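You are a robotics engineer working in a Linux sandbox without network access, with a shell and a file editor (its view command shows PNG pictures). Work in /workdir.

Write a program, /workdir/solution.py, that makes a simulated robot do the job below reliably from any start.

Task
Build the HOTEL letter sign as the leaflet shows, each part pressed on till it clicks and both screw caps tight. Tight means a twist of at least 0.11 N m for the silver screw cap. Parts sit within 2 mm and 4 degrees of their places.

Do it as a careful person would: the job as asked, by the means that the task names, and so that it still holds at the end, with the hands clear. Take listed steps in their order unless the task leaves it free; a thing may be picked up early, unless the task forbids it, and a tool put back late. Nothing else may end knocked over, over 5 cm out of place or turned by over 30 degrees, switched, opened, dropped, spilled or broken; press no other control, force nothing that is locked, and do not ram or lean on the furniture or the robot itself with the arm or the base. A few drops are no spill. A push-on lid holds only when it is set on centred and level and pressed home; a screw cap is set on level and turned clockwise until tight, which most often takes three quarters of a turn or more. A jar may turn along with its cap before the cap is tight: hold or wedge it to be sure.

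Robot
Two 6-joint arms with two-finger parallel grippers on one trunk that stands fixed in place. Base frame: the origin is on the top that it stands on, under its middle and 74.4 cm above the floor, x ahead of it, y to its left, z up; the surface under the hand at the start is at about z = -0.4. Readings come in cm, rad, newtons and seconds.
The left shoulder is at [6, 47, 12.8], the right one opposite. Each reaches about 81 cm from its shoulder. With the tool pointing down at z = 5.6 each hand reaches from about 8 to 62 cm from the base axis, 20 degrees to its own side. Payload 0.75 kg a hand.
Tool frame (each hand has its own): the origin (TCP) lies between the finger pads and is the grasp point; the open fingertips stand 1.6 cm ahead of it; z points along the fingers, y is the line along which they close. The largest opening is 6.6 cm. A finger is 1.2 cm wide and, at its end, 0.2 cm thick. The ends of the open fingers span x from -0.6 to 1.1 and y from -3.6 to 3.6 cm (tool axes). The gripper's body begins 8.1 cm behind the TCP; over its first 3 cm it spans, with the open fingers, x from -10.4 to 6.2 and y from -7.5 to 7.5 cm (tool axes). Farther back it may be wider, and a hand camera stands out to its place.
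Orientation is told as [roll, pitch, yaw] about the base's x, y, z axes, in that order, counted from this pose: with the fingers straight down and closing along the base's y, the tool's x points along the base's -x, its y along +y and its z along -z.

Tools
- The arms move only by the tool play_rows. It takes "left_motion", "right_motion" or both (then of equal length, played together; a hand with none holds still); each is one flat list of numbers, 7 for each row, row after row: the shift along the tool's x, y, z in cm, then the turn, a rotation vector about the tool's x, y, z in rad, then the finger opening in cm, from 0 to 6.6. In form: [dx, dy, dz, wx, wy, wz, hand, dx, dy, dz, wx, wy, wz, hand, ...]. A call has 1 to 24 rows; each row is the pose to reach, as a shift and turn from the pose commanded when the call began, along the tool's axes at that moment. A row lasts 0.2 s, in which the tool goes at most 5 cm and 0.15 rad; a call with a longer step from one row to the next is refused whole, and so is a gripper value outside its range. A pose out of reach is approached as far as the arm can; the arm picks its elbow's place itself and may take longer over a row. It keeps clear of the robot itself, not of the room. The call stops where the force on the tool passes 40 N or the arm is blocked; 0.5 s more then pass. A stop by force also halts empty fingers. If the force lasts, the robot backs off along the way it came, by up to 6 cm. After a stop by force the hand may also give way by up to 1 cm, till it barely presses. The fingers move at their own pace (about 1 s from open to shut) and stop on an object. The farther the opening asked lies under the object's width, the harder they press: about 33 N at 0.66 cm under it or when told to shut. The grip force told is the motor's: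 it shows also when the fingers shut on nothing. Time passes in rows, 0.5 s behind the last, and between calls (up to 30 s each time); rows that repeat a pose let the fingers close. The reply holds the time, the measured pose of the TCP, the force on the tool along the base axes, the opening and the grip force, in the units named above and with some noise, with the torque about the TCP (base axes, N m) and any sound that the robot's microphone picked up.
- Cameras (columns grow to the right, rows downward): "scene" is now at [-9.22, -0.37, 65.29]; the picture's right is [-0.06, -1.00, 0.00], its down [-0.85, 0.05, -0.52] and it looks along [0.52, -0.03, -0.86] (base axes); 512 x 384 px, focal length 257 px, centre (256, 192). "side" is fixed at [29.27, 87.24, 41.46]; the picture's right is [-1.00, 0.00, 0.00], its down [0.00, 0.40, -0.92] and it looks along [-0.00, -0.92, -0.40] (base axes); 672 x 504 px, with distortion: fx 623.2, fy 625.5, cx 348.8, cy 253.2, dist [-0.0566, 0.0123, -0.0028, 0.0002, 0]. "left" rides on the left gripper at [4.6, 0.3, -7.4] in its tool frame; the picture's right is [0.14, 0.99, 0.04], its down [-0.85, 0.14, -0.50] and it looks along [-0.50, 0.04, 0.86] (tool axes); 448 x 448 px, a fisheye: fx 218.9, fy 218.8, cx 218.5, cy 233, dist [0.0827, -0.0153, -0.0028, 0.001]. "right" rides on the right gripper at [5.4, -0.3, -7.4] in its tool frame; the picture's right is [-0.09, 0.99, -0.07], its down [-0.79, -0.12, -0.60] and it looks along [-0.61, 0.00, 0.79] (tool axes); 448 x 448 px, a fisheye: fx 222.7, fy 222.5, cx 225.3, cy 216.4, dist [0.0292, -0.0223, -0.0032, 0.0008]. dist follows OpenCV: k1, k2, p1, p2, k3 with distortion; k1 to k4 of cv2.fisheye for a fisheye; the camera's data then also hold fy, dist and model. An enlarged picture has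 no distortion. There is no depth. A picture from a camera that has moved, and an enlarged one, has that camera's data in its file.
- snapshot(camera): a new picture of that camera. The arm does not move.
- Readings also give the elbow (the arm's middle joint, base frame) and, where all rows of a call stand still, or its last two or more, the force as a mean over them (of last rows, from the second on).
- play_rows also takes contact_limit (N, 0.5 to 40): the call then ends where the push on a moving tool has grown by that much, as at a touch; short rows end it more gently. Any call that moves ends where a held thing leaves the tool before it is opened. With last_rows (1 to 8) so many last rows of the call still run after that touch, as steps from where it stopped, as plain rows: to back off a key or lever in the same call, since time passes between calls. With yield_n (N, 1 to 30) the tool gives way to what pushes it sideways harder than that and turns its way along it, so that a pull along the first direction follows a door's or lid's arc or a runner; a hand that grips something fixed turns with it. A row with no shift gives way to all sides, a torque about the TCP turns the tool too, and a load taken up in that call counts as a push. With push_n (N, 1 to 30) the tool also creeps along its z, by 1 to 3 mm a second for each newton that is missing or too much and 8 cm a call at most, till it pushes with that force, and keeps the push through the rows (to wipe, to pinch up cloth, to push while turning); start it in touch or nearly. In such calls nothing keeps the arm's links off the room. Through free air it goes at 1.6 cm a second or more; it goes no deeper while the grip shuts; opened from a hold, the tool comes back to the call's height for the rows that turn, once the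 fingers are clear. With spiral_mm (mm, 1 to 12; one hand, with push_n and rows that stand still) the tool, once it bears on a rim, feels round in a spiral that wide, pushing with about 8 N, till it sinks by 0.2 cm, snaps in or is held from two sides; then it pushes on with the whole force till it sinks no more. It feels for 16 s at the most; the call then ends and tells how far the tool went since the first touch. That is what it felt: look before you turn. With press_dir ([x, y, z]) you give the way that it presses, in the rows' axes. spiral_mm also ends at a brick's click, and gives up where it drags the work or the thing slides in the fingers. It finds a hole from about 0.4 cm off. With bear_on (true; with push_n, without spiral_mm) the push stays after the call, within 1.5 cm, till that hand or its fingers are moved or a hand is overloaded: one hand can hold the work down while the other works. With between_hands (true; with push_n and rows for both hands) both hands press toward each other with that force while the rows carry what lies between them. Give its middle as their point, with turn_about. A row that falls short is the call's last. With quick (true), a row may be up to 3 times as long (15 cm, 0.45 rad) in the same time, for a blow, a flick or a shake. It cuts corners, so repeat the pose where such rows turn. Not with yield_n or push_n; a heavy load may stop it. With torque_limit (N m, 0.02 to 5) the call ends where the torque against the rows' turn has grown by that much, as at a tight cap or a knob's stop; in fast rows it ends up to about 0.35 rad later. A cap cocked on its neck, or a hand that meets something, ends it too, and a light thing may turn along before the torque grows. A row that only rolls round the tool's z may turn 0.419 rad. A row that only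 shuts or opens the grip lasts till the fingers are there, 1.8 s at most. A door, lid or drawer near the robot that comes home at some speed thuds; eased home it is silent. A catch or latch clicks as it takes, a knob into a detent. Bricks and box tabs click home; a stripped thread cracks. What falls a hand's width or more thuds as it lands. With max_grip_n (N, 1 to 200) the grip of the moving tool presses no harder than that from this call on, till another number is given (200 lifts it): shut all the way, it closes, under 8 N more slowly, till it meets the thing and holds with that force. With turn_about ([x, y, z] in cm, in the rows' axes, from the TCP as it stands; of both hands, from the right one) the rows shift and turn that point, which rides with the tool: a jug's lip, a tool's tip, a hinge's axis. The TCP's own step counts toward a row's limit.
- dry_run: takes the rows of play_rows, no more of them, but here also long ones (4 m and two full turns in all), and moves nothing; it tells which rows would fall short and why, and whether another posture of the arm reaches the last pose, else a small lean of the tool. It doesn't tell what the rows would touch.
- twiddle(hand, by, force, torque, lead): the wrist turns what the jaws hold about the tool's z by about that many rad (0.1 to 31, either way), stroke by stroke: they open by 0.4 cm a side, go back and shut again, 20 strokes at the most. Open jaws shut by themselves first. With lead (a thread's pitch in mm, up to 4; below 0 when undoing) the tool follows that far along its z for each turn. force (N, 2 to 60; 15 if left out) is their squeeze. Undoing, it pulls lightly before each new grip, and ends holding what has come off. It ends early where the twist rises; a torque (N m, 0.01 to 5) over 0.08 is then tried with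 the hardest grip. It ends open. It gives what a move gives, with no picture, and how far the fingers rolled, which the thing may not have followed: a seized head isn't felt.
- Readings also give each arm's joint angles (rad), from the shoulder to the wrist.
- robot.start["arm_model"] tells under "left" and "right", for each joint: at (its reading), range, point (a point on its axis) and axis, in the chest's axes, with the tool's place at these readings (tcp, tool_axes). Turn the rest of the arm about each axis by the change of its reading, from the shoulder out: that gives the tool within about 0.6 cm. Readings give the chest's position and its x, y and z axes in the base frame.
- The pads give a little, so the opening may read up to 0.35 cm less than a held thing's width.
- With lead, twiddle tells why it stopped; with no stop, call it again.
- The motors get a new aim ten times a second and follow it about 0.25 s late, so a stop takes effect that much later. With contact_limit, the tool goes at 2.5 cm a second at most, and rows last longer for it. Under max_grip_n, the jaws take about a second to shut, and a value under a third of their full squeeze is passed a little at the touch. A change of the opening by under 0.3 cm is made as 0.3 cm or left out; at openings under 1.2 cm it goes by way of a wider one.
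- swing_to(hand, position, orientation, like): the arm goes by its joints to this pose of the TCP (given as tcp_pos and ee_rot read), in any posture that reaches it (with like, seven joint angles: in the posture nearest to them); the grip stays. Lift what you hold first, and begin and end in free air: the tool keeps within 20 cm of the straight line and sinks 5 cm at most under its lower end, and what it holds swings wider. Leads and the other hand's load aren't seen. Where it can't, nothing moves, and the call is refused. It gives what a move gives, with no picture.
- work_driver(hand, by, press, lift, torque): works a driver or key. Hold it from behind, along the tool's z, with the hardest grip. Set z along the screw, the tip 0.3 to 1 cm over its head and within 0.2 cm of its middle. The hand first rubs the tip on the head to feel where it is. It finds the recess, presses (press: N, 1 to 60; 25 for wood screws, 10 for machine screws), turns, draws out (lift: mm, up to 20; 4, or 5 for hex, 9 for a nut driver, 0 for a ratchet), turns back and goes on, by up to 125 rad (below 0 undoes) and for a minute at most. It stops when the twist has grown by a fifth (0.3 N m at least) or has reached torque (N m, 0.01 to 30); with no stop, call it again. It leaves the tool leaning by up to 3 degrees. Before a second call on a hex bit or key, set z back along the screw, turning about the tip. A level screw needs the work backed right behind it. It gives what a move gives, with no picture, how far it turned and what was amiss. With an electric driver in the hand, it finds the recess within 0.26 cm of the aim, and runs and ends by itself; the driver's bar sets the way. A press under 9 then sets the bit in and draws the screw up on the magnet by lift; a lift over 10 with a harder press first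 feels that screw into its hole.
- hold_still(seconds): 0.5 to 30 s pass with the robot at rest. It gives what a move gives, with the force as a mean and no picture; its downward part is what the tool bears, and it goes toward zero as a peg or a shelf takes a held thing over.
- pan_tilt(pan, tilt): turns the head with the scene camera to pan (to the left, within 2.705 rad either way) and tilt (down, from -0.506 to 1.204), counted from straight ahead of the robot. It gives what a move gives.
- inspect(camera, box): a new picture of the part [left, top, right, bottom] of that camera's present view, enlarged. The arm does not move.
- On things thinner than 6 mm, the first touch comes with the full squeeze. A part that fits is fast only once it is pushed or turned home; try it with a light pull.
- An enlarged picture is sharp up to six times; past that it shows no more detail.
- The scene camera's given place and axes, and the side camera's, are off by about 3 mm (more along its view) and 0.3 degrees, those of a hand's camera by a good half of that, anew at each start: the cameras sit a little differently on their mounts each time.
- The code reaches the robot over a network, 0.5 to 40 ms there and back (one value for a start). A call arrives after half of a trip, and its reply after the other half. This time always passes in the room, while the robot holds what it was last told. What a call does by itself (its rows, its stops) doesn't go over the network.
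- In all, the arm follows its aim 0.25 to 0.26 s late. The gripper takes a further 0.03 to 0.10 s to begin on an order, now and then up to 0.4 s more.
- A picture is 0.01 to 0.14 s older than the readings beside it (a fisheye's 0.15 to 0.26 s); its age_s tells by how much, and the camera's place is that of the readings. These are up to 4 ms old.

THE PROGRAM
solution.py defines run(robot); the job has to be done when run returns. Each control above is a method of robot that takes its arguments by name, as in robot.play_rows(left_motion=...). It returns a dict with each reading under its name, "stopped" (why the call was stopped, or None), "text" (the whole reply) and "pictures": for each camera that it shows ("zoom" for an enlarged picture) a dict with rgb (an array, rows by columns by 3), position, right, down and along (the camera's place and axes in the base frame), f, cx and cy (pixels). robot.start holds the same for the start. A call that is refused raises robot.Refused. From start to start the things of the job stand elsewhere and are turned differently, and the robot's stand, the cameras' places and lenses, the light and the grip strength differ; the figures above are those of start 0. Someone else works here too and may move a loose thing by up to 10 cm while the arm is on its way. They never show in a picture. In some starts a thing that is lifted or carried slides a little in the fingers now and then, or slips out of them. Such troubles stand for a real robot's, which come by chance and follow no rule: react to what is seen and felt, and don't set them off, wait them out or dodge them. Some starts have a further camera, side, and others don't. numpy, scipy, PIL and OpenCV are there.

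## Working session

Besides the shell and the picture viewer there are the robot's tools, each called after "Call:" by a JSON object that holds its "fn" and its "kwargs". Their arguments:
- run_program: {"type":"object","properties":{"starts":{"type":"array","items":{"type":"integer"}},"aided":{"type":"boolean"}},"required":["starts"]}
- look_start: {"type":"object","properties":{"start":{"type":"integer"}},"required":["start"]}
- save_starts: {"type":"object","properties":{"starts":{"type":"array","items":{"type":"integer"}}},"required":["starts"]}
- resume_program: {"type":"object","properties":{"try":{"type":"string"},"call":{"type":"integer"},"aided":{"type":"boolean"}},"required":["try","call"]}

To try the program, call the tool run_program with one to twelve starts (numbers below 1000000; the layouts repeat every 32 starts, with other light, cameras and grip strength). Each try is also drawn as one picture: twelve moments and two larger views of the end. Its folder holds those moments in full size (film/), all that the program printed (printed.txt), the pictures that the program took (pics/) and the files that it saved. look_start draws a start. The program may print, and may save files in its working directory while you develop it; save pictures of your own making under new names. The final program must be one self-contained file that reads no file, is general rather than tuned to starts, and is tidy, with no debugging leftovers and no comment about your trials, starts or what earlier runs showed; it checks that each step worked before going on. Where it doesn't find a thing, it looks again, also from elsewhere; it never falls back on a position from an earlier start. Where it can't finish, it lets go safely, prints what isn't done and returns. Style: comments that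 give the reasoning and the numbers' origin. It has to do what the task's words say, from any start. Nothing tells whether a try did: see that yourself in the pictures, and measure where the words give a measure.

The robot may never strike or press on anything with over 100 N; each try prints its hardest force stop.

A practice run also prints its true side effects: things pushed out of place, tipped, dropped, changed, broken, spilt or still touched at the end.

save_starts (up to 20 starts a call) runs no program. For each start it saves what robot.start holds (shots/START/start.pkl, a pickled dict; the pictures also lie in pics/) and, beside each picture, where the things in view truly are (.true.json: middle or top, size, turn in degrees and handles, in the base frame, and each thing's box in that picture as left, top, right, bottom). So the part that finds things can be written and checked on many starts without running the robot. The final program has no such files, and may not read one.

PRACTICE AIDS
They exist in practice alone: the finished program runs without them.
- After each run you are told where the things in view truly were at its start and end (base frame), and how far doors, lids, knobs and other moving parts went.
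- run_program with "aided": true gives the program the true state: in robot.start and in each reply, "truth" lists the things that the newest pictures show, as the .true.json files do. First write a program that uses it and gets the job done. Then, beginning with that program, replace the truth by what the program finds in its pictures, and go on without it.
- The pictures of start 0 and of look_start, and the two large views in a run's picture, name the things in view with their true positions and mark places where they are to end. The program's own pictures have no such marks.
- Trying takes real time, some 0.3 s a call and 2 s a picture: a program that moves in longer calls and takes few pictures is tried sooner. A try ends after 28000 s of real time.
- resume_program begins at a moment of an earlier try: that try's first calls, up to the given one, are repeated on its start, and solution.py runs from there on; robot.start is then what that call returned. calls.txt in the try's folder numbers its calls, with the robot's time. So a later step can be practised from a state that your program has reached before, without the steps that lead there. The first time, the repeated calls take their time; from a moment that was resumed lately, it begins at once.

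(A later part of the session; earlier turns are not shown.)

Call:
{"fn": "run_program", "kwargs": {"starts": [44,51,53,54,55,57,58,59,60,61,62,63]}}

```text
start 44: the program ran to its end; ended at 1514 s after 874 calls; force stops 0; side effects: none; picture: runs/025_start44/film.png
truly, at the start (base frame, cm): grey light module middle [45.6, 40.6, 0.2], turned -43.0 degrees; grey light module middle [45.4, 25.3, 1.2], turned -71.0 degrees; grey light module middle [45.8, 17.1, 1.2], turned 133.0 degrees; grey light module middle [49.4, 9.3, 1.2], turned -40.0 degrees; grey light module middle [46.3, 1.8, 1.2], turned -30.0 degrees; white letter h block middle [38.7, 8.2, 1.8], turned 93.0 degrees; white letter o block middle [36.0, 34.2, 1.8], turned 85.0 degrees; white letter t block middle [37.1, 16.7, 1.8], turned 166.0 degrees; white letter e block middle [38.6, 0.4, 1.8], turned 95.0 degrees; white letter l block middle [37.0, 26.6, 1.8], turned 103.0 degrees; yellow letter h face middle [38.8, -30.6, 1.0], turned 137.0 degrees; yellow letter o face middle [39.3, -9.0, 1.0], turned 163.0 degrees; yellow letter t face middle [41.7, -40.9, 0.5], turned 70.0 degrees; yellow letter e face middle [21.5, -36.0, 1.0], turned -122.0 degrees; yellow letter l face middle [42.1, -20.9, 1.0], turned 159.0 degrees; red light bar middle [50.6, -12.9, 1.3], turned 100.0 degrees
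truly, at the end (base frame, cm): grey light module middle [27.3, -1.2, 1.9], turned 96.0 degrees; grey light module middle [26.5, 8.1, 1.9], turned 96.0 degrees; grey light module middle [25.8, 15.6, 1.9], turned -84.0 degrees; grey light module middle [28.6, -14.5, 2.0], turned 96.0 degrees; grey light module middle [27.9, -7.0, 1.9], turned -85.0 degrees; white letter h block middle [25.9, 13.8, 3.0], turned 96.0 degrees; white letter o block middle [26.6, 6.3, 3.0], turned 97.0 degrees; white letter t block middle [27.3, -1.2, 3.0], turned -84.0 degrees; white letter e block middle [28.0, -8.8, 3.0], turned -84.0 degrees; white letter l block middle [28.7, -16.3, 3.0], turned -84.0 degrees; yellow letter h face middle [25.9, 13.8, 4.3], turned 96.0 degrees; yellow letter o face middle [26.6, 6.3, 4.3], turned -83.0 degrees; yellow letter t face middle [27.3, -1.2, 4.3], turned -84.0 degrees; yellow letter e face middle [28.0, -8.8, 4.3], turned -84.0 degrees; yellow letter l face middle [28.7, -16.3, 4.3], turned -84.0 degrees; red light bar middle [21.4, -1.8, 2.0], turned -85.0 degrees
The sign is built.

start 51: the program ran to its end; ended at 1643 s after 1070 calls; force stops 0; side effects: none; picture: runs/025_start51/film.png
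truly, at the start (base frame, cm): grey light module middle [43.7, 40.0, 0.6], turned 138.0 degrees; grey light module middle [44.2, 22.4, 1.5], turned 132.0 degrees; grey light module middle [47.8, 16.8, 1.5], turned -49.0 degrees; grey light module middle [46.9, 5.1, 1.5], turned -4.0 degrees; grey light module middle [49.7, -2.1, 1.5], turned 35.0 degrees; white letter h block middle [39.3, 16.6, 2.2], turned -135.0 degrees; white letter o block middle [40.1, -0.7, 2.2], turned 100.0 degrees; white letter t block middle [38.3, 8.3, 2.2], turned 82.0 degrees; white letter e block middle [51.0, 30.3, 2.0], turned -65.0 degrees; white letter l block middle [31.8, 28.3, 2.2], turned 13.0 degrees; yellow letter h face middle [41.2, -18.6, 1.3], turned 68.0 degrees; yellow letter o face middle [39.7, -9.9, 1.3], turned 77.0 degrees; yellow letter t face middle [21.6, -33.5, 1.3], turned 16.0 degrees; yellow letter e face middle [39.3, -25.3, 1.3], turned -114.0 degrees; yellow letter l face middle [39.4, -35.8, 1.3], turned 119.0 degrees; red light bar middle [48.7, -15.8, 1.4], turned 84.0 degrees
truly, at the end (base frame, cm): grey light module middle [25.6, 15.5, 2.2], turned 94.0 degrees; grey light module middle [26.6, -1.6, 2.2], turned -86.0 degrees; grey light module middle [27.5, -15.2, 2.2], turned 94.0 degrees; grey light module middle [26.1, 7.9, 2.2], turned 94.0 degrees; grey light module middle [27.0, -7.5, 2.3], turned 94.0 degrees; white letter h block middle [25.7, 13.7, 3.3], turned -86.0 degrees; white letter o block middle [26.2, 6.0, 3.3], turned -85.0 degrees; white letter t block middle [26.6, -1.6, 3.3], turned -86.0 degrees; white letter e block middle [27.1, -9.3, 3.3], turned -86.0 degrees; white letter l block middle [27.6, -17.0, 3.3],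 turned -85.0 degrees; yellow letter h face middle [25.7, 13.7, 4.7], turned -86.0 degrees; yellow letter o face middle [26.2, 6.0, 4.7], turned -85.0 degrees; yellow letter t face middle [26.6, -1.6, 4.7], turned -86.0 degrees; yellow letter e face middle [27.1, -9.3, 4.7], turned -85.0 degrees; yellow letter l face middle [27.6, -17.0, 4.7], turned -85.0 degrees; red light bar middle [20.5, -2.0, 2.4], turned 94.0 degrees
Not done: cap 2

start 53: the program ran to its end; ended at 1445 s after 829 calls; force stops 0; side effects: none; picture: runs/025_start53/film.png
truly, at the start (base frame, cm): grey light module middle [35.1, 25.4, 1.3], turned -76.0 degrees; grey light module middle [47.5, 16.6, 1.3], turned 136.0 degrees; grey light module middle [45.9, 9.5, 1.3], turned 43.0 degrees; grey light module middle [34.6, -22.4, 1.3], turned 175.0 degrees; grey light module middle [46.2, -5.1, 1.3], turned -141.0 degrees; white letter h block middle [39.7, 1.6, 1.9], turned 89.0 degrees; white letter o block middle [40.2, -6.5, 1.9], turned 26.0 degrees; white letter t block middle [50.0, 34.3, 1.4], turned 127.0 degrees; white letter e block middle [38.5, 18.9, 1.9], turned 97.0 degrees; white letter l block middle [36.9, 11.4, 1.9], turned -102.0 degrees; yellow letter h face middle [17.4, -37.5, 1.0], turned -173.0 degrees; yellow letter o face middle [37.9, -15.3, 1.1], turned 84.0 degrees; yellow letter t face middle [43.4, -23.9, 1.1], turned -163.0 degrees; yellow letter e face middle [46.2, -46.1, 0.8], turned -68.0 degrees; yellow letter l face middle [36.4, -40.1, 1.1], turned -93.0 degrees; red light bar middle [49.0, -20.4, 1.4], turned 94.0 degrees
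truly, at the end (base frame, cm): grey light module middle [26.2, 9.6, 2.0], turned -89.0 degrees; grey light module middle [26.6, -7.0, 2.0], turned 92.0 degrees; grey light module middle [26.4, 2.2, 2.0], turned 91.0 degrees; grey light module middle [27.0, -20.1, 2.0], turned -88.0 degrees; grey light module middle [26.8, -12.7, 2.0], turned -88.0 degrees; white letter h block middle [26.3, 7.8, 3.1], turned -88.0 degrees; white letter o block middle [26.5, 0.4, 3.1], turned -88.0 degrees; white letter t block middle [26.6, -7.0, 3.1], turned -87.0 degrees; white letter e block middle [26.8, -14.4, 3.1], turned -87.0 degrees; white letter l block middle [27.0, -21.8, 3.1], turned -87.0 degrees; yellow letter h face middle [26.3, 7.8, 4.4], turned 91.0 degrees; yellow letter o face middle [26.5, 0.4, 4.4], turned 92.0 degrees; yellow letter t face middle [26.6, -7.0, 4.4], turned -87.0 degrees; yellow letter e face middle [26.8, -14.4, 4.4], turned -87.0 degrees; yellow letter l face middle [27.0, -21.8, 4.4], turned -87.0 degrees; red light bar middle [20.8, -7.2, 2.1], turned 92.0 degrees
The sign is built.

start 54: the program ran to its end; ended at 1673 s after 1069 calls; force stops 0; side effects: none; picture: runs/025_start54/film.png
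truly, at the start (base frame, cm): grey light module middle [43.2, 34.4, 0.8], turned -161.0 degrees; grey light module middle [51.1, 11.5, 0.8], turned 124.0 degrees; grey light module middle [50.4, 20.8, 0.8], turned -179.0 degrees; grey light module middle [51.5, 6.8, 0.8], turned -109.0 degrees; grey light module middle [50.3, 0.7, 1.0], turned 170.0 degrees; white letter h block middle [43.1, 0.7, 1.6], turned -91.0 degrees; white letter o block middle [43.3, 8.7, 1.6], turned -4.0 degrees; white letter t block middle [43.6, 42.4, 1.0], turned -112.0 degrees; white letter e block middle [42.7, 25.5, 1.6], turned 8.0 degrees; white letter l block middle [42.8, 16.9, 1.6], turned 105.0 degrees; yellow letter h face middle [24.3, -33.7, 0.8], turned -151.0 degrees; yellow letter o face middle [47.5, -22.8, 0.8], turned -178.0 degrees; yellow letter t face middle [47.0, -41.1, -0.1], turned 149.0 degrees; yellow letter e face middle [42.5, -14.2, 0.8], turned 172.0 degrees; yellow letter l face middle [42.9, -6.3, 0.8], turned -91.0 degrees; red light bar middle [52.6, -15.7, 1.1], turned -76.0 degrees
truly, at the end (base frame, cm): grey light module middle [30.7, 1.2, 1.6], turned -88.0 degrees; grey light module middle [31.0, -4.4, 1.6], turned 93.0 degrees; grey light module middle [30.3, 10.3, 1.6], turned -88.0 degrees; grey light module middle [31.3, -11.7, 1.6], turned 93.0 degrees; grey light module middle [29.9, 17.6, 1.6], turned -87.0 degrees; white letter h block middle [30.0, 15.9, 2.7], turned 93.0 degrees; white letter o block middle [30.3, 8.5, 2.7], turned 93.0 degrees; white letter t block middle [43.6, 42.4, 1.0], turned -112.0 degrees; white letter e block middle [31.0, -6.1, 2.7], turned -87.0 degrees; white letter l block middle [31.4, -13.5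, 2.7], turned -86.0 degrees; yellow letter h face middle [30.0, 15.9, 4.0], turned -87.0 degrees; yellow letter o face middle [30.3, 8.5, 4.0], turned -88.0 degrees; yellow letter t face middle [30.4, 1.1, 2.8], turned -88.0 degrees; yellow letter e face middle [31.0, -6.1, 4.0], turned -87.0 degrees; yellow letter l face middle [31.4, -13.5, 4.0], turned -86.0 degrees; red light bar middle [52.6, -15.7, 1.1], turned -76.0 degrees
Not done: face 3, bar 1, cap 1, cap 2

start 55: the program ran to its end; ended at 1726 s after 1013 calls; force stops 0; side effects: none; picture: runs/025_start55/film.png
truly, at the start (base frame, cm): grey light module middle [48.6, 27.4, 1.3], turned -178.0 degrees; grey light module middle [47.2, 10.7, 1.3], turned 150.0 degrees; grey light module middle [47.9, 16.5, 1.4], turned 45.0 degrees; grey light module middle [46.3, 3.3, 1.3], turned -139.0 degrees; grey light module middle [46.6, -3.5, 1.3], turned -34.0 degrees; white letter h block middle [39.1, 8.1, 2.0], turned -177.0 degrees; white letter o block middle [39.2, -0.2, 2.0], turned 91.0 degrees; white letter t block middle [39.5, 38.5, 1.9], turned -23.0 degrees; white letter e block middle [36.9, 29.8, 2.0], turned 170.0 degrees; white letter l block middle [39.5, 16.8, 2.0], turned 94.0 degrees; yellow letter h face middle [39.2, -8.5, 1.2], turned -106.0 degrees; yellow letter o face middle [22.4, -35.9, 1.2], turned 124.0 degrees; yellow letter t face middle [41.7, -34.0, 1.2], turned -135.0 degrees; yellow letter e face middle [39.3, -18.8, 1.2], turned -104.0 degrees; yellow letter l face middle [39.7, -26.6, 1.2], turned -93.0 degrees; red light bar middle [48.2, -14.9, 1.5], turned 76.0 degrees
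truly, at the end (base frame, cm): grey light module middle [26.9, -0.3, 2.1], turned 90.0 degrees; grey light module middle [26.9, -6.1, 2.1], turned 90.0 degrees; grey light module middle [26.7, 16.6, 2.1], turned 90.0 degrees; grey light module middle [27.0, -13.7, 2.1], turned -90.0 degrees; grey light module middle [26.8, 9.0, 2.1], turned 91.0 degrees; white letter h block middle [26.7, 14.8, 3.2], turned -89.0 degrees; white letter o block middle [26.8, 7.2, 3.2], turned -89.0 degrees; white letter t block middle [26.9, -0.3, 3.2], turned -89.0 degrees; white letter e block middle [26.9, -7.9, 3.2], turned -89.0 degrees; white letter l block middle [27.0, -15.5, 3.2], turned -89.0 degrees; yellow letter h face middle [26.7, 14.8, 4.5], turned -89.0 degrees; yellow letter o face middle [26.8, 7.2, 4.5], turned 91.0 degrees; yellow letter t face middle [26.9, -0.3, 4.5], turned -89.0 degrees; yellow letter e face middle [26.9, -7.9, 4.5], turned -89.0 degrees; yellow letter l face middle [27.0, -15.5, 4.5], turned -90.0 degrees; red light bar middle [20.8, -0.4, 2.2], turned -90.0 degrees
Not done: cap 2

start 57: the program ran to its end; ended at 1223 s after 688 calls; force stops 0; side effects: none; picture: runs/025_start57/film.png
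truly, at the start (base frame, cm): grey light module middle [42.8, 34.1, 0.8], turned 57.0 degrees; grey light module middle [46.7, 25.6, 0.8], turned 25.0 degrees; grey light module middle [46.2, 16.5, 0.8], turned -77.0 degrees; grey light module middle [44.5, 7.5, 0.8], turned -178.0 degrees; grey light module middle [49.4, -3.3, 0.8], turned 136.0 degrees; white letter h block middle [32.3, 39.2, 1.5], turned 112.0 degrees; white letter o block middle [38.8, 1.8, 1.5], turned -41.0 degrees; white letter t block middle [39.0, 20.2, 1.5], turned 176.0 degrees; white letter e block middle [38.6, 10.3, 1.5], turned 90.0 degrees; white letter l block middle [36.1, 29.3, 1.5], turned -145.0 degrees; yellow letter h face middle [41.4, -36.5, 0.6], turned -153.0 degrees; yellow letter o face middle [38.9, -6.6, 0.6], turned -89.0 degrees; yellow letter t face middle [37.6, -22.6, 0.6], turned 31.0 degrees; yellow letter e face middle [23.5, -32.3, 0.6], turned -163.0 degrees; yellow letter l face middle [37.5, -14.3, 0.6], turned -84.0 degrees; red light bar middle [45.4, -11.1, 0.7], turned -85.0 degrees
truly, at the end (base frame, cm): grey light module middle [26.2, -4.3, 1.5], turned 91.0 degrees; grey light module middle [26.1, 1.6, 1.5], turned 92.0 degrees; grey light module middle [25.8, 19.0, 1.5], turned 91.0 degrees; grey light module middle [25.9, 11.3, 1.5], turned -89.0 degrees; grey light module middle [26.4, -12.1, 1.5], turned 91.0 degrees; white letter h block middle [25.8, 17.2, 2.7], turned 92.0 degrees; white letter o block middle [26.0, 9.4, 2.7], turned -88.0 degrees; white letter t block middle [26.1, 1.6, 2.7], turned -88.0 degrees; white letter e block middle [26.3, -6.1, 2.7], turned -89.0 degrees; white letter l block middle [26.4, -13.9, 2.7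], turned -89.0 degrees; yellow letter h face middle [25.8, 17.2, 4.0], turned -87.0 degrees; yellow letter o face middle [26.0, 9.4, 4.0], turned -88.0 degrees; yellow letter t face middle [26.1, 1.6, 4.0], turned -88.0 degrees; yellow letter e face middle [26.3, -6.1, 4.0], turned -89.0 degrees; yellow letter l face middle [26.4, -13.9, 4.0], turned -89.0 degrees; red light bar middle [19.9, 1.5, 1.7], turned 91.0 degrees
The sign is built.

start 58: the program ran to its end; ended at 1412 s after 782 calls; force stops 0; side effects: none; picture: runs/025_start58/film.png
truly, at the start (base frame, cm): grey light module middle [32.2, 23.7, 0.8], turned 5.0 degrees; grey light module middle [44.1, 22.5, 0.9], turned 71.0 degrees; grey light module middle [44.9, 17.9, 0.8], turned -112.0 degrees; grey light module middle [46.2, 8.9, 0.8], turned 123.0 degrees; grey light module middle [44.3, -2.0, 0.8], turned 6.0 degrees; white letter h block middle [36.5, 7.0, 1.5], turned 70.0 degrees; white letter o block middle [41.1, 30.5, 1.5], turned 107.0 degrees; white letter t block middle [38.3, -1.3, 1.5], turned -84.0 degrees; white letter e block middle [35.0, 39.2, 1.1], turned -178.0 degrees; white letter l block middle [37.6, 15.4, 1.5], turned -156.0 degrees; yellow letter h face middle [24.1, -35.8, 0.7], turned -62.0 degrees; yellow letter o face middle [38.4, -8.5, 0.7], turned 40.0 degrees; yellow letter t face middle [48.4, -39.2, 0.2], turned 99.0 degrees; yellow letter e face middle [37.4, -30.8, 0.7], turned -50.0 degrees; yellow letter l face middle [42.1, -15.7, 0.7], turned 102.0 degrees; red light bar middle [49.1, -15.3, 1.0], turned 89.0 degrees
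truly, at the end (base frame, cm): grey light module middle [25.5, 6.6, 1.6], turned -85.0 degrees; grey light module middle [24.8, 13.9, 1.6], turned -85.0 degrees; grey light module middle [27.7, -15.5, 1.6], turned -84.0 degrees; grey light module middle [26.4, -2.6, 1.6], turned -85.0 degrees; grey light module middle [27.0, -8.2, 1.6], turned 96.0 degrees; white letter h block middle [25.0, 12.2, 2.6], turned 96.0 degrees; white letter o block middle [25.7, 4.8, 2.6], turned 95.0 degrees; white letter t block middle [26.4, -2.6, 2.6], turned -84.0 degrees; white letter e block middle [27.1, -9.9, 2.6], turned -85.0 degrees; white letter l block middle [27.9, -17.3, 2.6], turned -85.0 degrees; yellow letter h face middle [25.0, 12.2, 3.9], turned -84.0 degrees; yellow letter o face middle [25.7, 4.8, 3.9], turned 95.0 degrees; yellow letter t face middle [26.4, -2.6, 3.9], turned -85.0 degrees; yellow letter e face middle [27.1, -9.9, 3.9], turned -85.0 degrees; yellow letter l face middle [27.9, -17.3, 3.9], turned -85.0 degrees; red light bar middle [20.6, -3.1, 1.7], turned -84.0 degrees
The sign is built.

start 59: the program ran to its end; ended at 1416 s after 800 calls; force stops 1, the hardest at 40 N; side effects: none; picture: runs/025_start59/film.png
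truly, at the start (base frame, cm): grey light module middle [39.8, 30.8, 0.2], turned 82.0 degrees; grey light module middle [48.7, 13.0, 1.2], turned -17.0 degrees; grey light module middle [48.3, 6.4, 1.2], turned 154.0 degrees; grey light module middle [50.7, -1.1, 1.2], turned 64.0 degrees; grey light module middle [47.4, -13.3, 1.1], turned 153.0 degrees; white letter h block middle [39.7, -0.4, 1.8], turned -106.0 degrees; white letter o block middle [40.6, 18.2, 1.8], turned 140.0 degrees; white letter t block middle [53.1, 22.8, 1.8], turned 79.0 degrees; white letter e block middle [41.4, -8.3, 1.8], turned -95.0 degrees; white letter l block middle [39.3, 8.8, 1.8], turned -89.0 degrees; yellow letter h face middle [41.7, -43.7, 1.0], turned 134.0 degrees; yellow letter o face middle [38.7, -15.6, 1.0], turned -103.0 degrees; yellow letter t face middle [39.0, -31.4, 1.0], turned 166.0 degrees; yellow letter e face middle [25.8, -47.3, 0.1], turned 65.0 degrees; yellow letter l face middle [40.7, -22.4, 1.0], turned 98.0 degrees; red light bar middle [47.9, -23.2, 1.3], turned 75.0 degrees
truly, at the end (base frame, cm): grey light module middle [28.9, -7.3, 1.8], turned -91.0 degrees; grey light module middle [29.4, 8.9, 1.8], turned 88.0 degrees; grey light module middle [29.2, 1.7, 2.0], turned -92.0 degrees; grey light module middle [28.6, -20.1, 1.8], turned -91.0 degrees; grey light module middle [28.8, -12.8, 1.8], turned -92.0 degrees; white letter h block middle [29.4, 7.2, 2.9], turned 89.0 degrees; white letter o block middle [29.1, 0.0, 2.9], turned 88.0 degrees; white letter t block middle [28.9, -7.3, 2.9], turned -91.0 degrees; white letter e block middle [28.7, -14.6, 2.9], turned -92.0 degrees; white letter l block middle [28.5, -21.8, 2.9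], turned -91.0 degrees; yellow letter h face middle [29.4, 7.2, 4.2], turned -91.0 degrees; yellow letter o face middle [29.1, 0.0, 4.2], turned -92.0 degrees; yellow letter t face middle [28.9, -7.3, 4.2], turned -91.0 degrees; yellow letter e face middle [28.7, -14.6, 4.2], turned -91.0 degrees; yellow letter l face middle [28.5, -21.8, 4.2], turned -91.0 degrees; red light bar middle [23.2, -7.1, 2.0], turned -92.0 degrees
The sign is built.

start 60: the program ran to its end; ended at 1524 s after 845 calls; force stops 0; side effects: none; picture: runs/025_start60/film.png
truly, at the start (base frame, cm): grey light module middle [46.9, 36.1, 1.1], turned -109.0 degrees; grey light module middle [47.3, 31.1, 1.3], turned -74.0 degrees; grey light module middle [49.2, 23.0, 1.1], turned -178.0 degrees; grey light module middle [51.2, 8.9, 1.1], turned 125.0 degrees; grey light module middle [49.6, 4.6, 1.1], turned 45.0 degrees; white letter h block middle [37.2, 39.4, 1.9], turned -132.0 degrees; white letter o block middle [43.1, 7.9, 1.9], turned -67.0 degrees; white letter t block middle [41.1, 17.0, 1.9], turned 26.0 degrees; white letter e block middle [45.5, 48.4, 1.5], turned -155.0 degrees; white letter l block middle [38.6, 30.2, 1.9], turned -80.0 degrees; yellow letter h face middle [42.8, -0.6, 1.0], turned -76.0 degrees; yellow letter o face middle [42.8, -11.7, 1.0], turned -84.0 degrees; yellow letter t face middle [50.1, -27.5, 1.0], turned -30.0 degrees; yellow letter e face middle [27.8, -25.2, 1.0], turned -96.0 degrees; yellow letter l face middle [43.8, -19.6, 1.0], turned 92.0 degrees; red light bar middle [53.4, -10.5, 1.4], turned 87.0 degrees
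truly, at the end (base frame, cm): grey light module middle [30.6, -0.9, 2.0], turned -83.0 degrees; grey light module middle [27.9, 21.8, 2.0], turned 97.0 degrees; grey light module middle [29.9, 4.8, 2.0], turned -83.0 degrees; grey light module middle [31.5, -8.5, 2.0], turned 97.0 degrees; grey light module middle [28.8, 14.2, 2.0], turned 97.0 degrees; white letter h block middle [28.1, 20.0, 3.1], turned -82.0 degrees; white letter o block middle [29.0, 12.4, 3.1], turned -82.0 degrees; white letter t block middle [29.9, 4.8, 3.1], turned -84.0 degrees; white letter e block middle [30.8, -2.7, 3.1], turned -83.0 degrees; white letter l block middle [31.7, -10.3, 3.1], turned -82.0 degrees; yellow letter h face middle [28.1, 20.0, 4.4], turned 98.0 degrees; yellow letter o face middle [29.0, 12.4, 4.4], turned 98.0 degrees; yellow letter t face middle [29.9, 4.8, 4.4], turned -84.0 degrees; yellow letter e face middle [30.8, -2.7, 4.4], turned -83.0 degrees; yellow letter l face middle [31.7, -10.3, 4.4], turned -82.0 degrees; red light bar middle [23.9, 4.1, 2.1], turned 97.0 degrees
The sign is built.

start 61: the program ran to its end; ended at 1413 s after 785 calls; force stops 0; side effects: none; picture: runs/025_start61/film.png
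truly, at the start (base frame, cm): grey light module middle [51.2, 34.0, 1.2], turned 20.0 degrees; grey light module middle [48.3, 18.5, 1.2], turned 42.0 degrees; grey light module middle [50.5, 12.4, 1.3], turned 134.0 degrees; grey light module middle [48.5, 4.6, 1.2], turned 163.0 degrees; grey light module middle [53.6, 2.4, 1.2], turned -126.0 degrees; white letter h block middle [42.4, 5.4, 1.9], turned 1.0 degrees; white letter o block middle [44.7, -3.2, 1.9], turned 100.0 degrees; white letter t block middle [36.4, 34.1, 1.9], turned 111.0 degrees; white letter e block middle [39.2, 22.0, 1.9], turned 92.0 degrees; white letter l block middle [41.7, 14.1, 1.9], turned 104.0 degrees; yellow letter h face middle [46.8, -18.8, 1.1], turned 32.0 degrees; yellow letter o face middle [44.9, -10.4, 1.1], turned 111.0 degrees; yellow letter t face middle [51.4, -34.9, 1.1], turned 105.0 degrees; yellow letter e face middle [48.0, -28.6, 1.1], turned 102.0 degrees; yellow letter l face middle [34.6, -35.5, 1.1], turned 72.0 degrees; red light bar middle [53.7, -17.5, 1.5], turned -86.0 degrees
truly, at the end (base frame, cm): grey light module middle [29.9, 5.2, 2.0], turned -83.0 degrees; grey light module middle [31.8, -10.0, 2.0], turned 97.0 degrees; grey light module middle [28.9, 12.8, 2.0], turned -83.0 degrees; grey light module middle [32.8, -17.6, 2.0], turned 97.0 degrees; grey light module middle [31.1, -4.2, 2.0], turned 97.0 degrees; white letter h block middle [29.1, 11.0, 3.1], turned 97.0 degrees; white letter o block middle [30.1, 3.4, 3.1], turned 97.0 degrees; white letter t block middle [31.1, -4.2, 3.1], turned -83.0 degrees; white letter e block middle [32.0, -11.8, 3.1], turned -83.0 degrees; white letter l block middle [33.0, -19.4, 3.1],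 turned -83.0 degrees; yellow letter h face middle [29.1, 11.0, 4.5], turned -83.0 degrees; yellow letter o face middle [30.1, 3.4, 4.5], turned -82.0 degrees; yellow letter t face middle [31.1, -4.2, 4.5], turned -82.0 degrees; yellow letter e face middle [32.0, -11.8, 4.5], turned -83.0 degrees; yellow letter l face middle [33.0, -19.4, 4.5], turned -83.0 degrees; red light bar middle [25.0, -5.0, 2.1], turned -83.0 degrees
The sign is built.

start 62: the program ran to its end; ended at 1360 s after 779 calls; force stops 0; side effects: none; picture: runs/025_start62/film.png
truly, at the start (base frame, cm): grey light module middle [47.3, 32.6, 1.1], turned -119.0 degrees; grey light module middle [45.7, 19.3, 1.1], turned 134.0 degrees; grey light module middle [49.8, 10.4, 1.1], turned 132.0 degrees; grey light module middle [51.3, -9.4, 1.1], turned -128.0 degrees; grey light module middle [52.0, -3.2, 1.1], turned -77.0 degrees; white letter h block middle [40.9, 11.2, 1.7], turned 57.0 degrees; white letter o block middle [40.0, -4.1, 1.7], turned 130.0 degrees; white letter t block middle [40.5, 4.0, 1.7], turned 78.0 degrees; white letter e block middle [53.5, 25.7, 1.4], turned 21.0 degrees; white letter l block middle [35.8, 23.5, 1.7], turned -37.0 degrees; yellow letter h face middle [42.7, -21.7, 0.9], turned 84.0 degrees; yellow letter o face middle [40.9, -13.0, 0.9], turned -90.0 degrees; yellow letter t face middle [42.4, -30.6, 0.9], turned 98.0 degrees; yellow letter e face middle [43.9, -38.5, 0.9], turned -76.0 degrees; yellow letter l face middle [27.8, -35.4, 0.9], turned -53.0 degrees; red light bar middle [50.6, -25.8, 1.0], turned -82.0 degrees
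truly, at the end (base frame, cm): grey light module middle [27.2, 11.5, 1.8], turned -84.0 degrees; grey light module middle [28.1, 3.9, 1.8], turned -84.0 degrees; grey light module middle [30.6, -18.9, 1.8], turned 97.0 degrees; grey light module middle [29.1, -5.5, 1.8], turned -84.0 degrees; grey light module middle [29.8, -11.3, 1.8], turned 97.0 degrees; white letter h block middle [27.4, 9.7, 2.9], turned 96.0 degrees; white letter o block middle [28.3, 2.1, 2.9], turned 96.0 degrees; white letter t block middle [29.1, -5.5, 2.9], turned -84.0 degrees; white letter e block middle [30.0, -13.1, 2.9], turned -83.0 degrees; white letter l block middle [30.8, -20.8, 2.9], turned -83.0 degrees; yellow letter h face middle [27.4, 9.7, 4.3], turned 96.0 degrees; yellow letter o face middle [28.3, 2.1, 4.3], turned -83.0 degrees; yellow letter t face middle [29.1, -5.5, 4.3], turned -84.0 degrees; yellow letter e face middle [30.0, -13.1, 4.3], turned -83.0 degrees; yellow letter l face middle [30.8, -20.8, 4.3], turned -83.0 degrees; red light bar middle [23.0, -6.2, 1.9], turned 96.0 degrees
The sign is built.

start 63: the program ran to its end; ended at 1507 s after 878 calls; force stops 0; side effects: none; picture: runs/025_start63/film.png
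truly, at the start (base frame, cm): grey light module middle [52.8, 28.3, 0.5], turned -116.0 degrees; grey light module middle [45.7, 22.8, 1.4], turned 10.0 degrees; grey light module middle [44.4, 12.5, 1.4], turned 64.0 degrees; grey light module middle [45.8, 4.9, 1.4], turned 117.0 degrees; grey light module middle [48.0, -4.6, 1.4], turned 7.0 degrees; white letter h block middle [38.5, 7.4, 1.9], turned 91.0 degrees; white letter o block middle [36.0, 33.6, 1.9], turned -156.0 degrees; white letter t block middle [48.0, 35.2, 1.9], turned -132.0 degrees; white letter e block middle [38.6, 17.4, 1.9], turned 174.0 degrees; white letter l block middle [40.3, -0.6, 1.9], turned -73.0 degrees; yellow letter h face middle [38.8, -8.7, 1.1], turned -96.0 degrees; yellow letter o face middle [35.4, -36.8, 1.1], turned -92.0 degrees; yellow letter t face middle [40.0, -17.9, 1.1], turned -6.0 degrees; yellow letter e face middle [17.6, -31.3, 1.1], turned 97.0 degrees; yellow letter l face middle [39.3, -26.9, 1.1], turned 86.0 degrees; red light bar middle [47.9, -16.5, 1.2], turned -80.0 degrees
truly, at the end (base frame, cm): grey light module middle [26.8, -6.5, 2.0], turned -88.0 degrees; grey light module middle [26.6, -0.9, 2.0], turned 91.0 degrees; grey light module middle [26.5, 8.3, 2.0], turned 91.0 degrees; grey light module middle [26.3, 15.7, 2.0], turned -89.0 degrees; grey light module middle [26.9, -13.9, 2.0], turned -90.0 degrees; white letter h block middle [26.3, 13.9, 3.1], turned 91.0 degrees; white letter o block middle [26.5, 6.5, 3.1], turned -88.0 degrees; white letter t block middle [26.6, -0.9, 3.1], turned -89.0 degrees; white letter e block middle [26.8, -8.3, 3.1], turned -87.0 degrees; white letter l block middle [26.9, -15.7, 3.1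], turned -89.0 degrees; yellow letter h face middle [26.3, 13.9, 4.4], turned -89.0 degrees; yellow letter o face middle [26.5, 6.5, 4.4], turned 92.0 degrees; yellow letter t face middle [26.6, -0.9, 4.4], turned -88.0 degrees; yellow letter e face middle [26.8, -8.3, 4.4], turned -87.0 degrees; yellow letter l face middle [26.9, -15.7, 4.4], turned -89.0 degrees; red light bar middle [20.8, -1.0, 2.1], turned 91.0 degrees
The sign is built.
```

```bash
cd /workdir && ./ms 025 && wc -l src/*.py
```

```text
44: 996 isn't in its seat|1085 doesn't go in|
51: 1186 l:held thing left the too|1300 isn't in its seat|1357 isn't in its seat|1367 has to come out again|1367 there is no way to grasp |1367 there is no way to grasp |1411 there is no way to grasp |1419 there is no way to grasp |1457 there is no way to grasp |
53: 52 isn't where it was|622 r:held thing left the tool|
54: 613 has to come out again|961 isn't in its seat|977 isn't in its seat|985 has to come out again|1192 isn't in its seat|1207 isn't in its seat|1215 has to come out again|1309 there is no way to grasp |1352 isn't where it was|
55: 376 has just been moved|1221 there is no way to grasp |1231 there is no way to grasp |1242 there is no way to grasp |1261 there is no way to grasp |1269 there is no way to grasp |1343 there is no way to grasp |1360 there is no way to grasp |1434 there is no way to grasp |
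57: 
58: 
59: 241 r:40 N |
60: 511 a fitted part has come loo|1134 doesn't go in|
61: 1200 l:held thing left the too|
62: 182 fingers don't get round th|1176 l:held thing left the too|
63: 276 has just been moved|319 isn't where it was|374 there is no way to grasp t|401 isn't where it was|
   146 src/a_geom.py
   301 src/b_shapes.py
   174 src/c_fit.py
   157 src/d_chain.py
   254 src/e_arm.py
   199 src/f_survey.py
   222 src/g_bench.py
   244 src/h_plan.py
   280 src/i_job.py
   195 src/j_run.py
  2172 total
```

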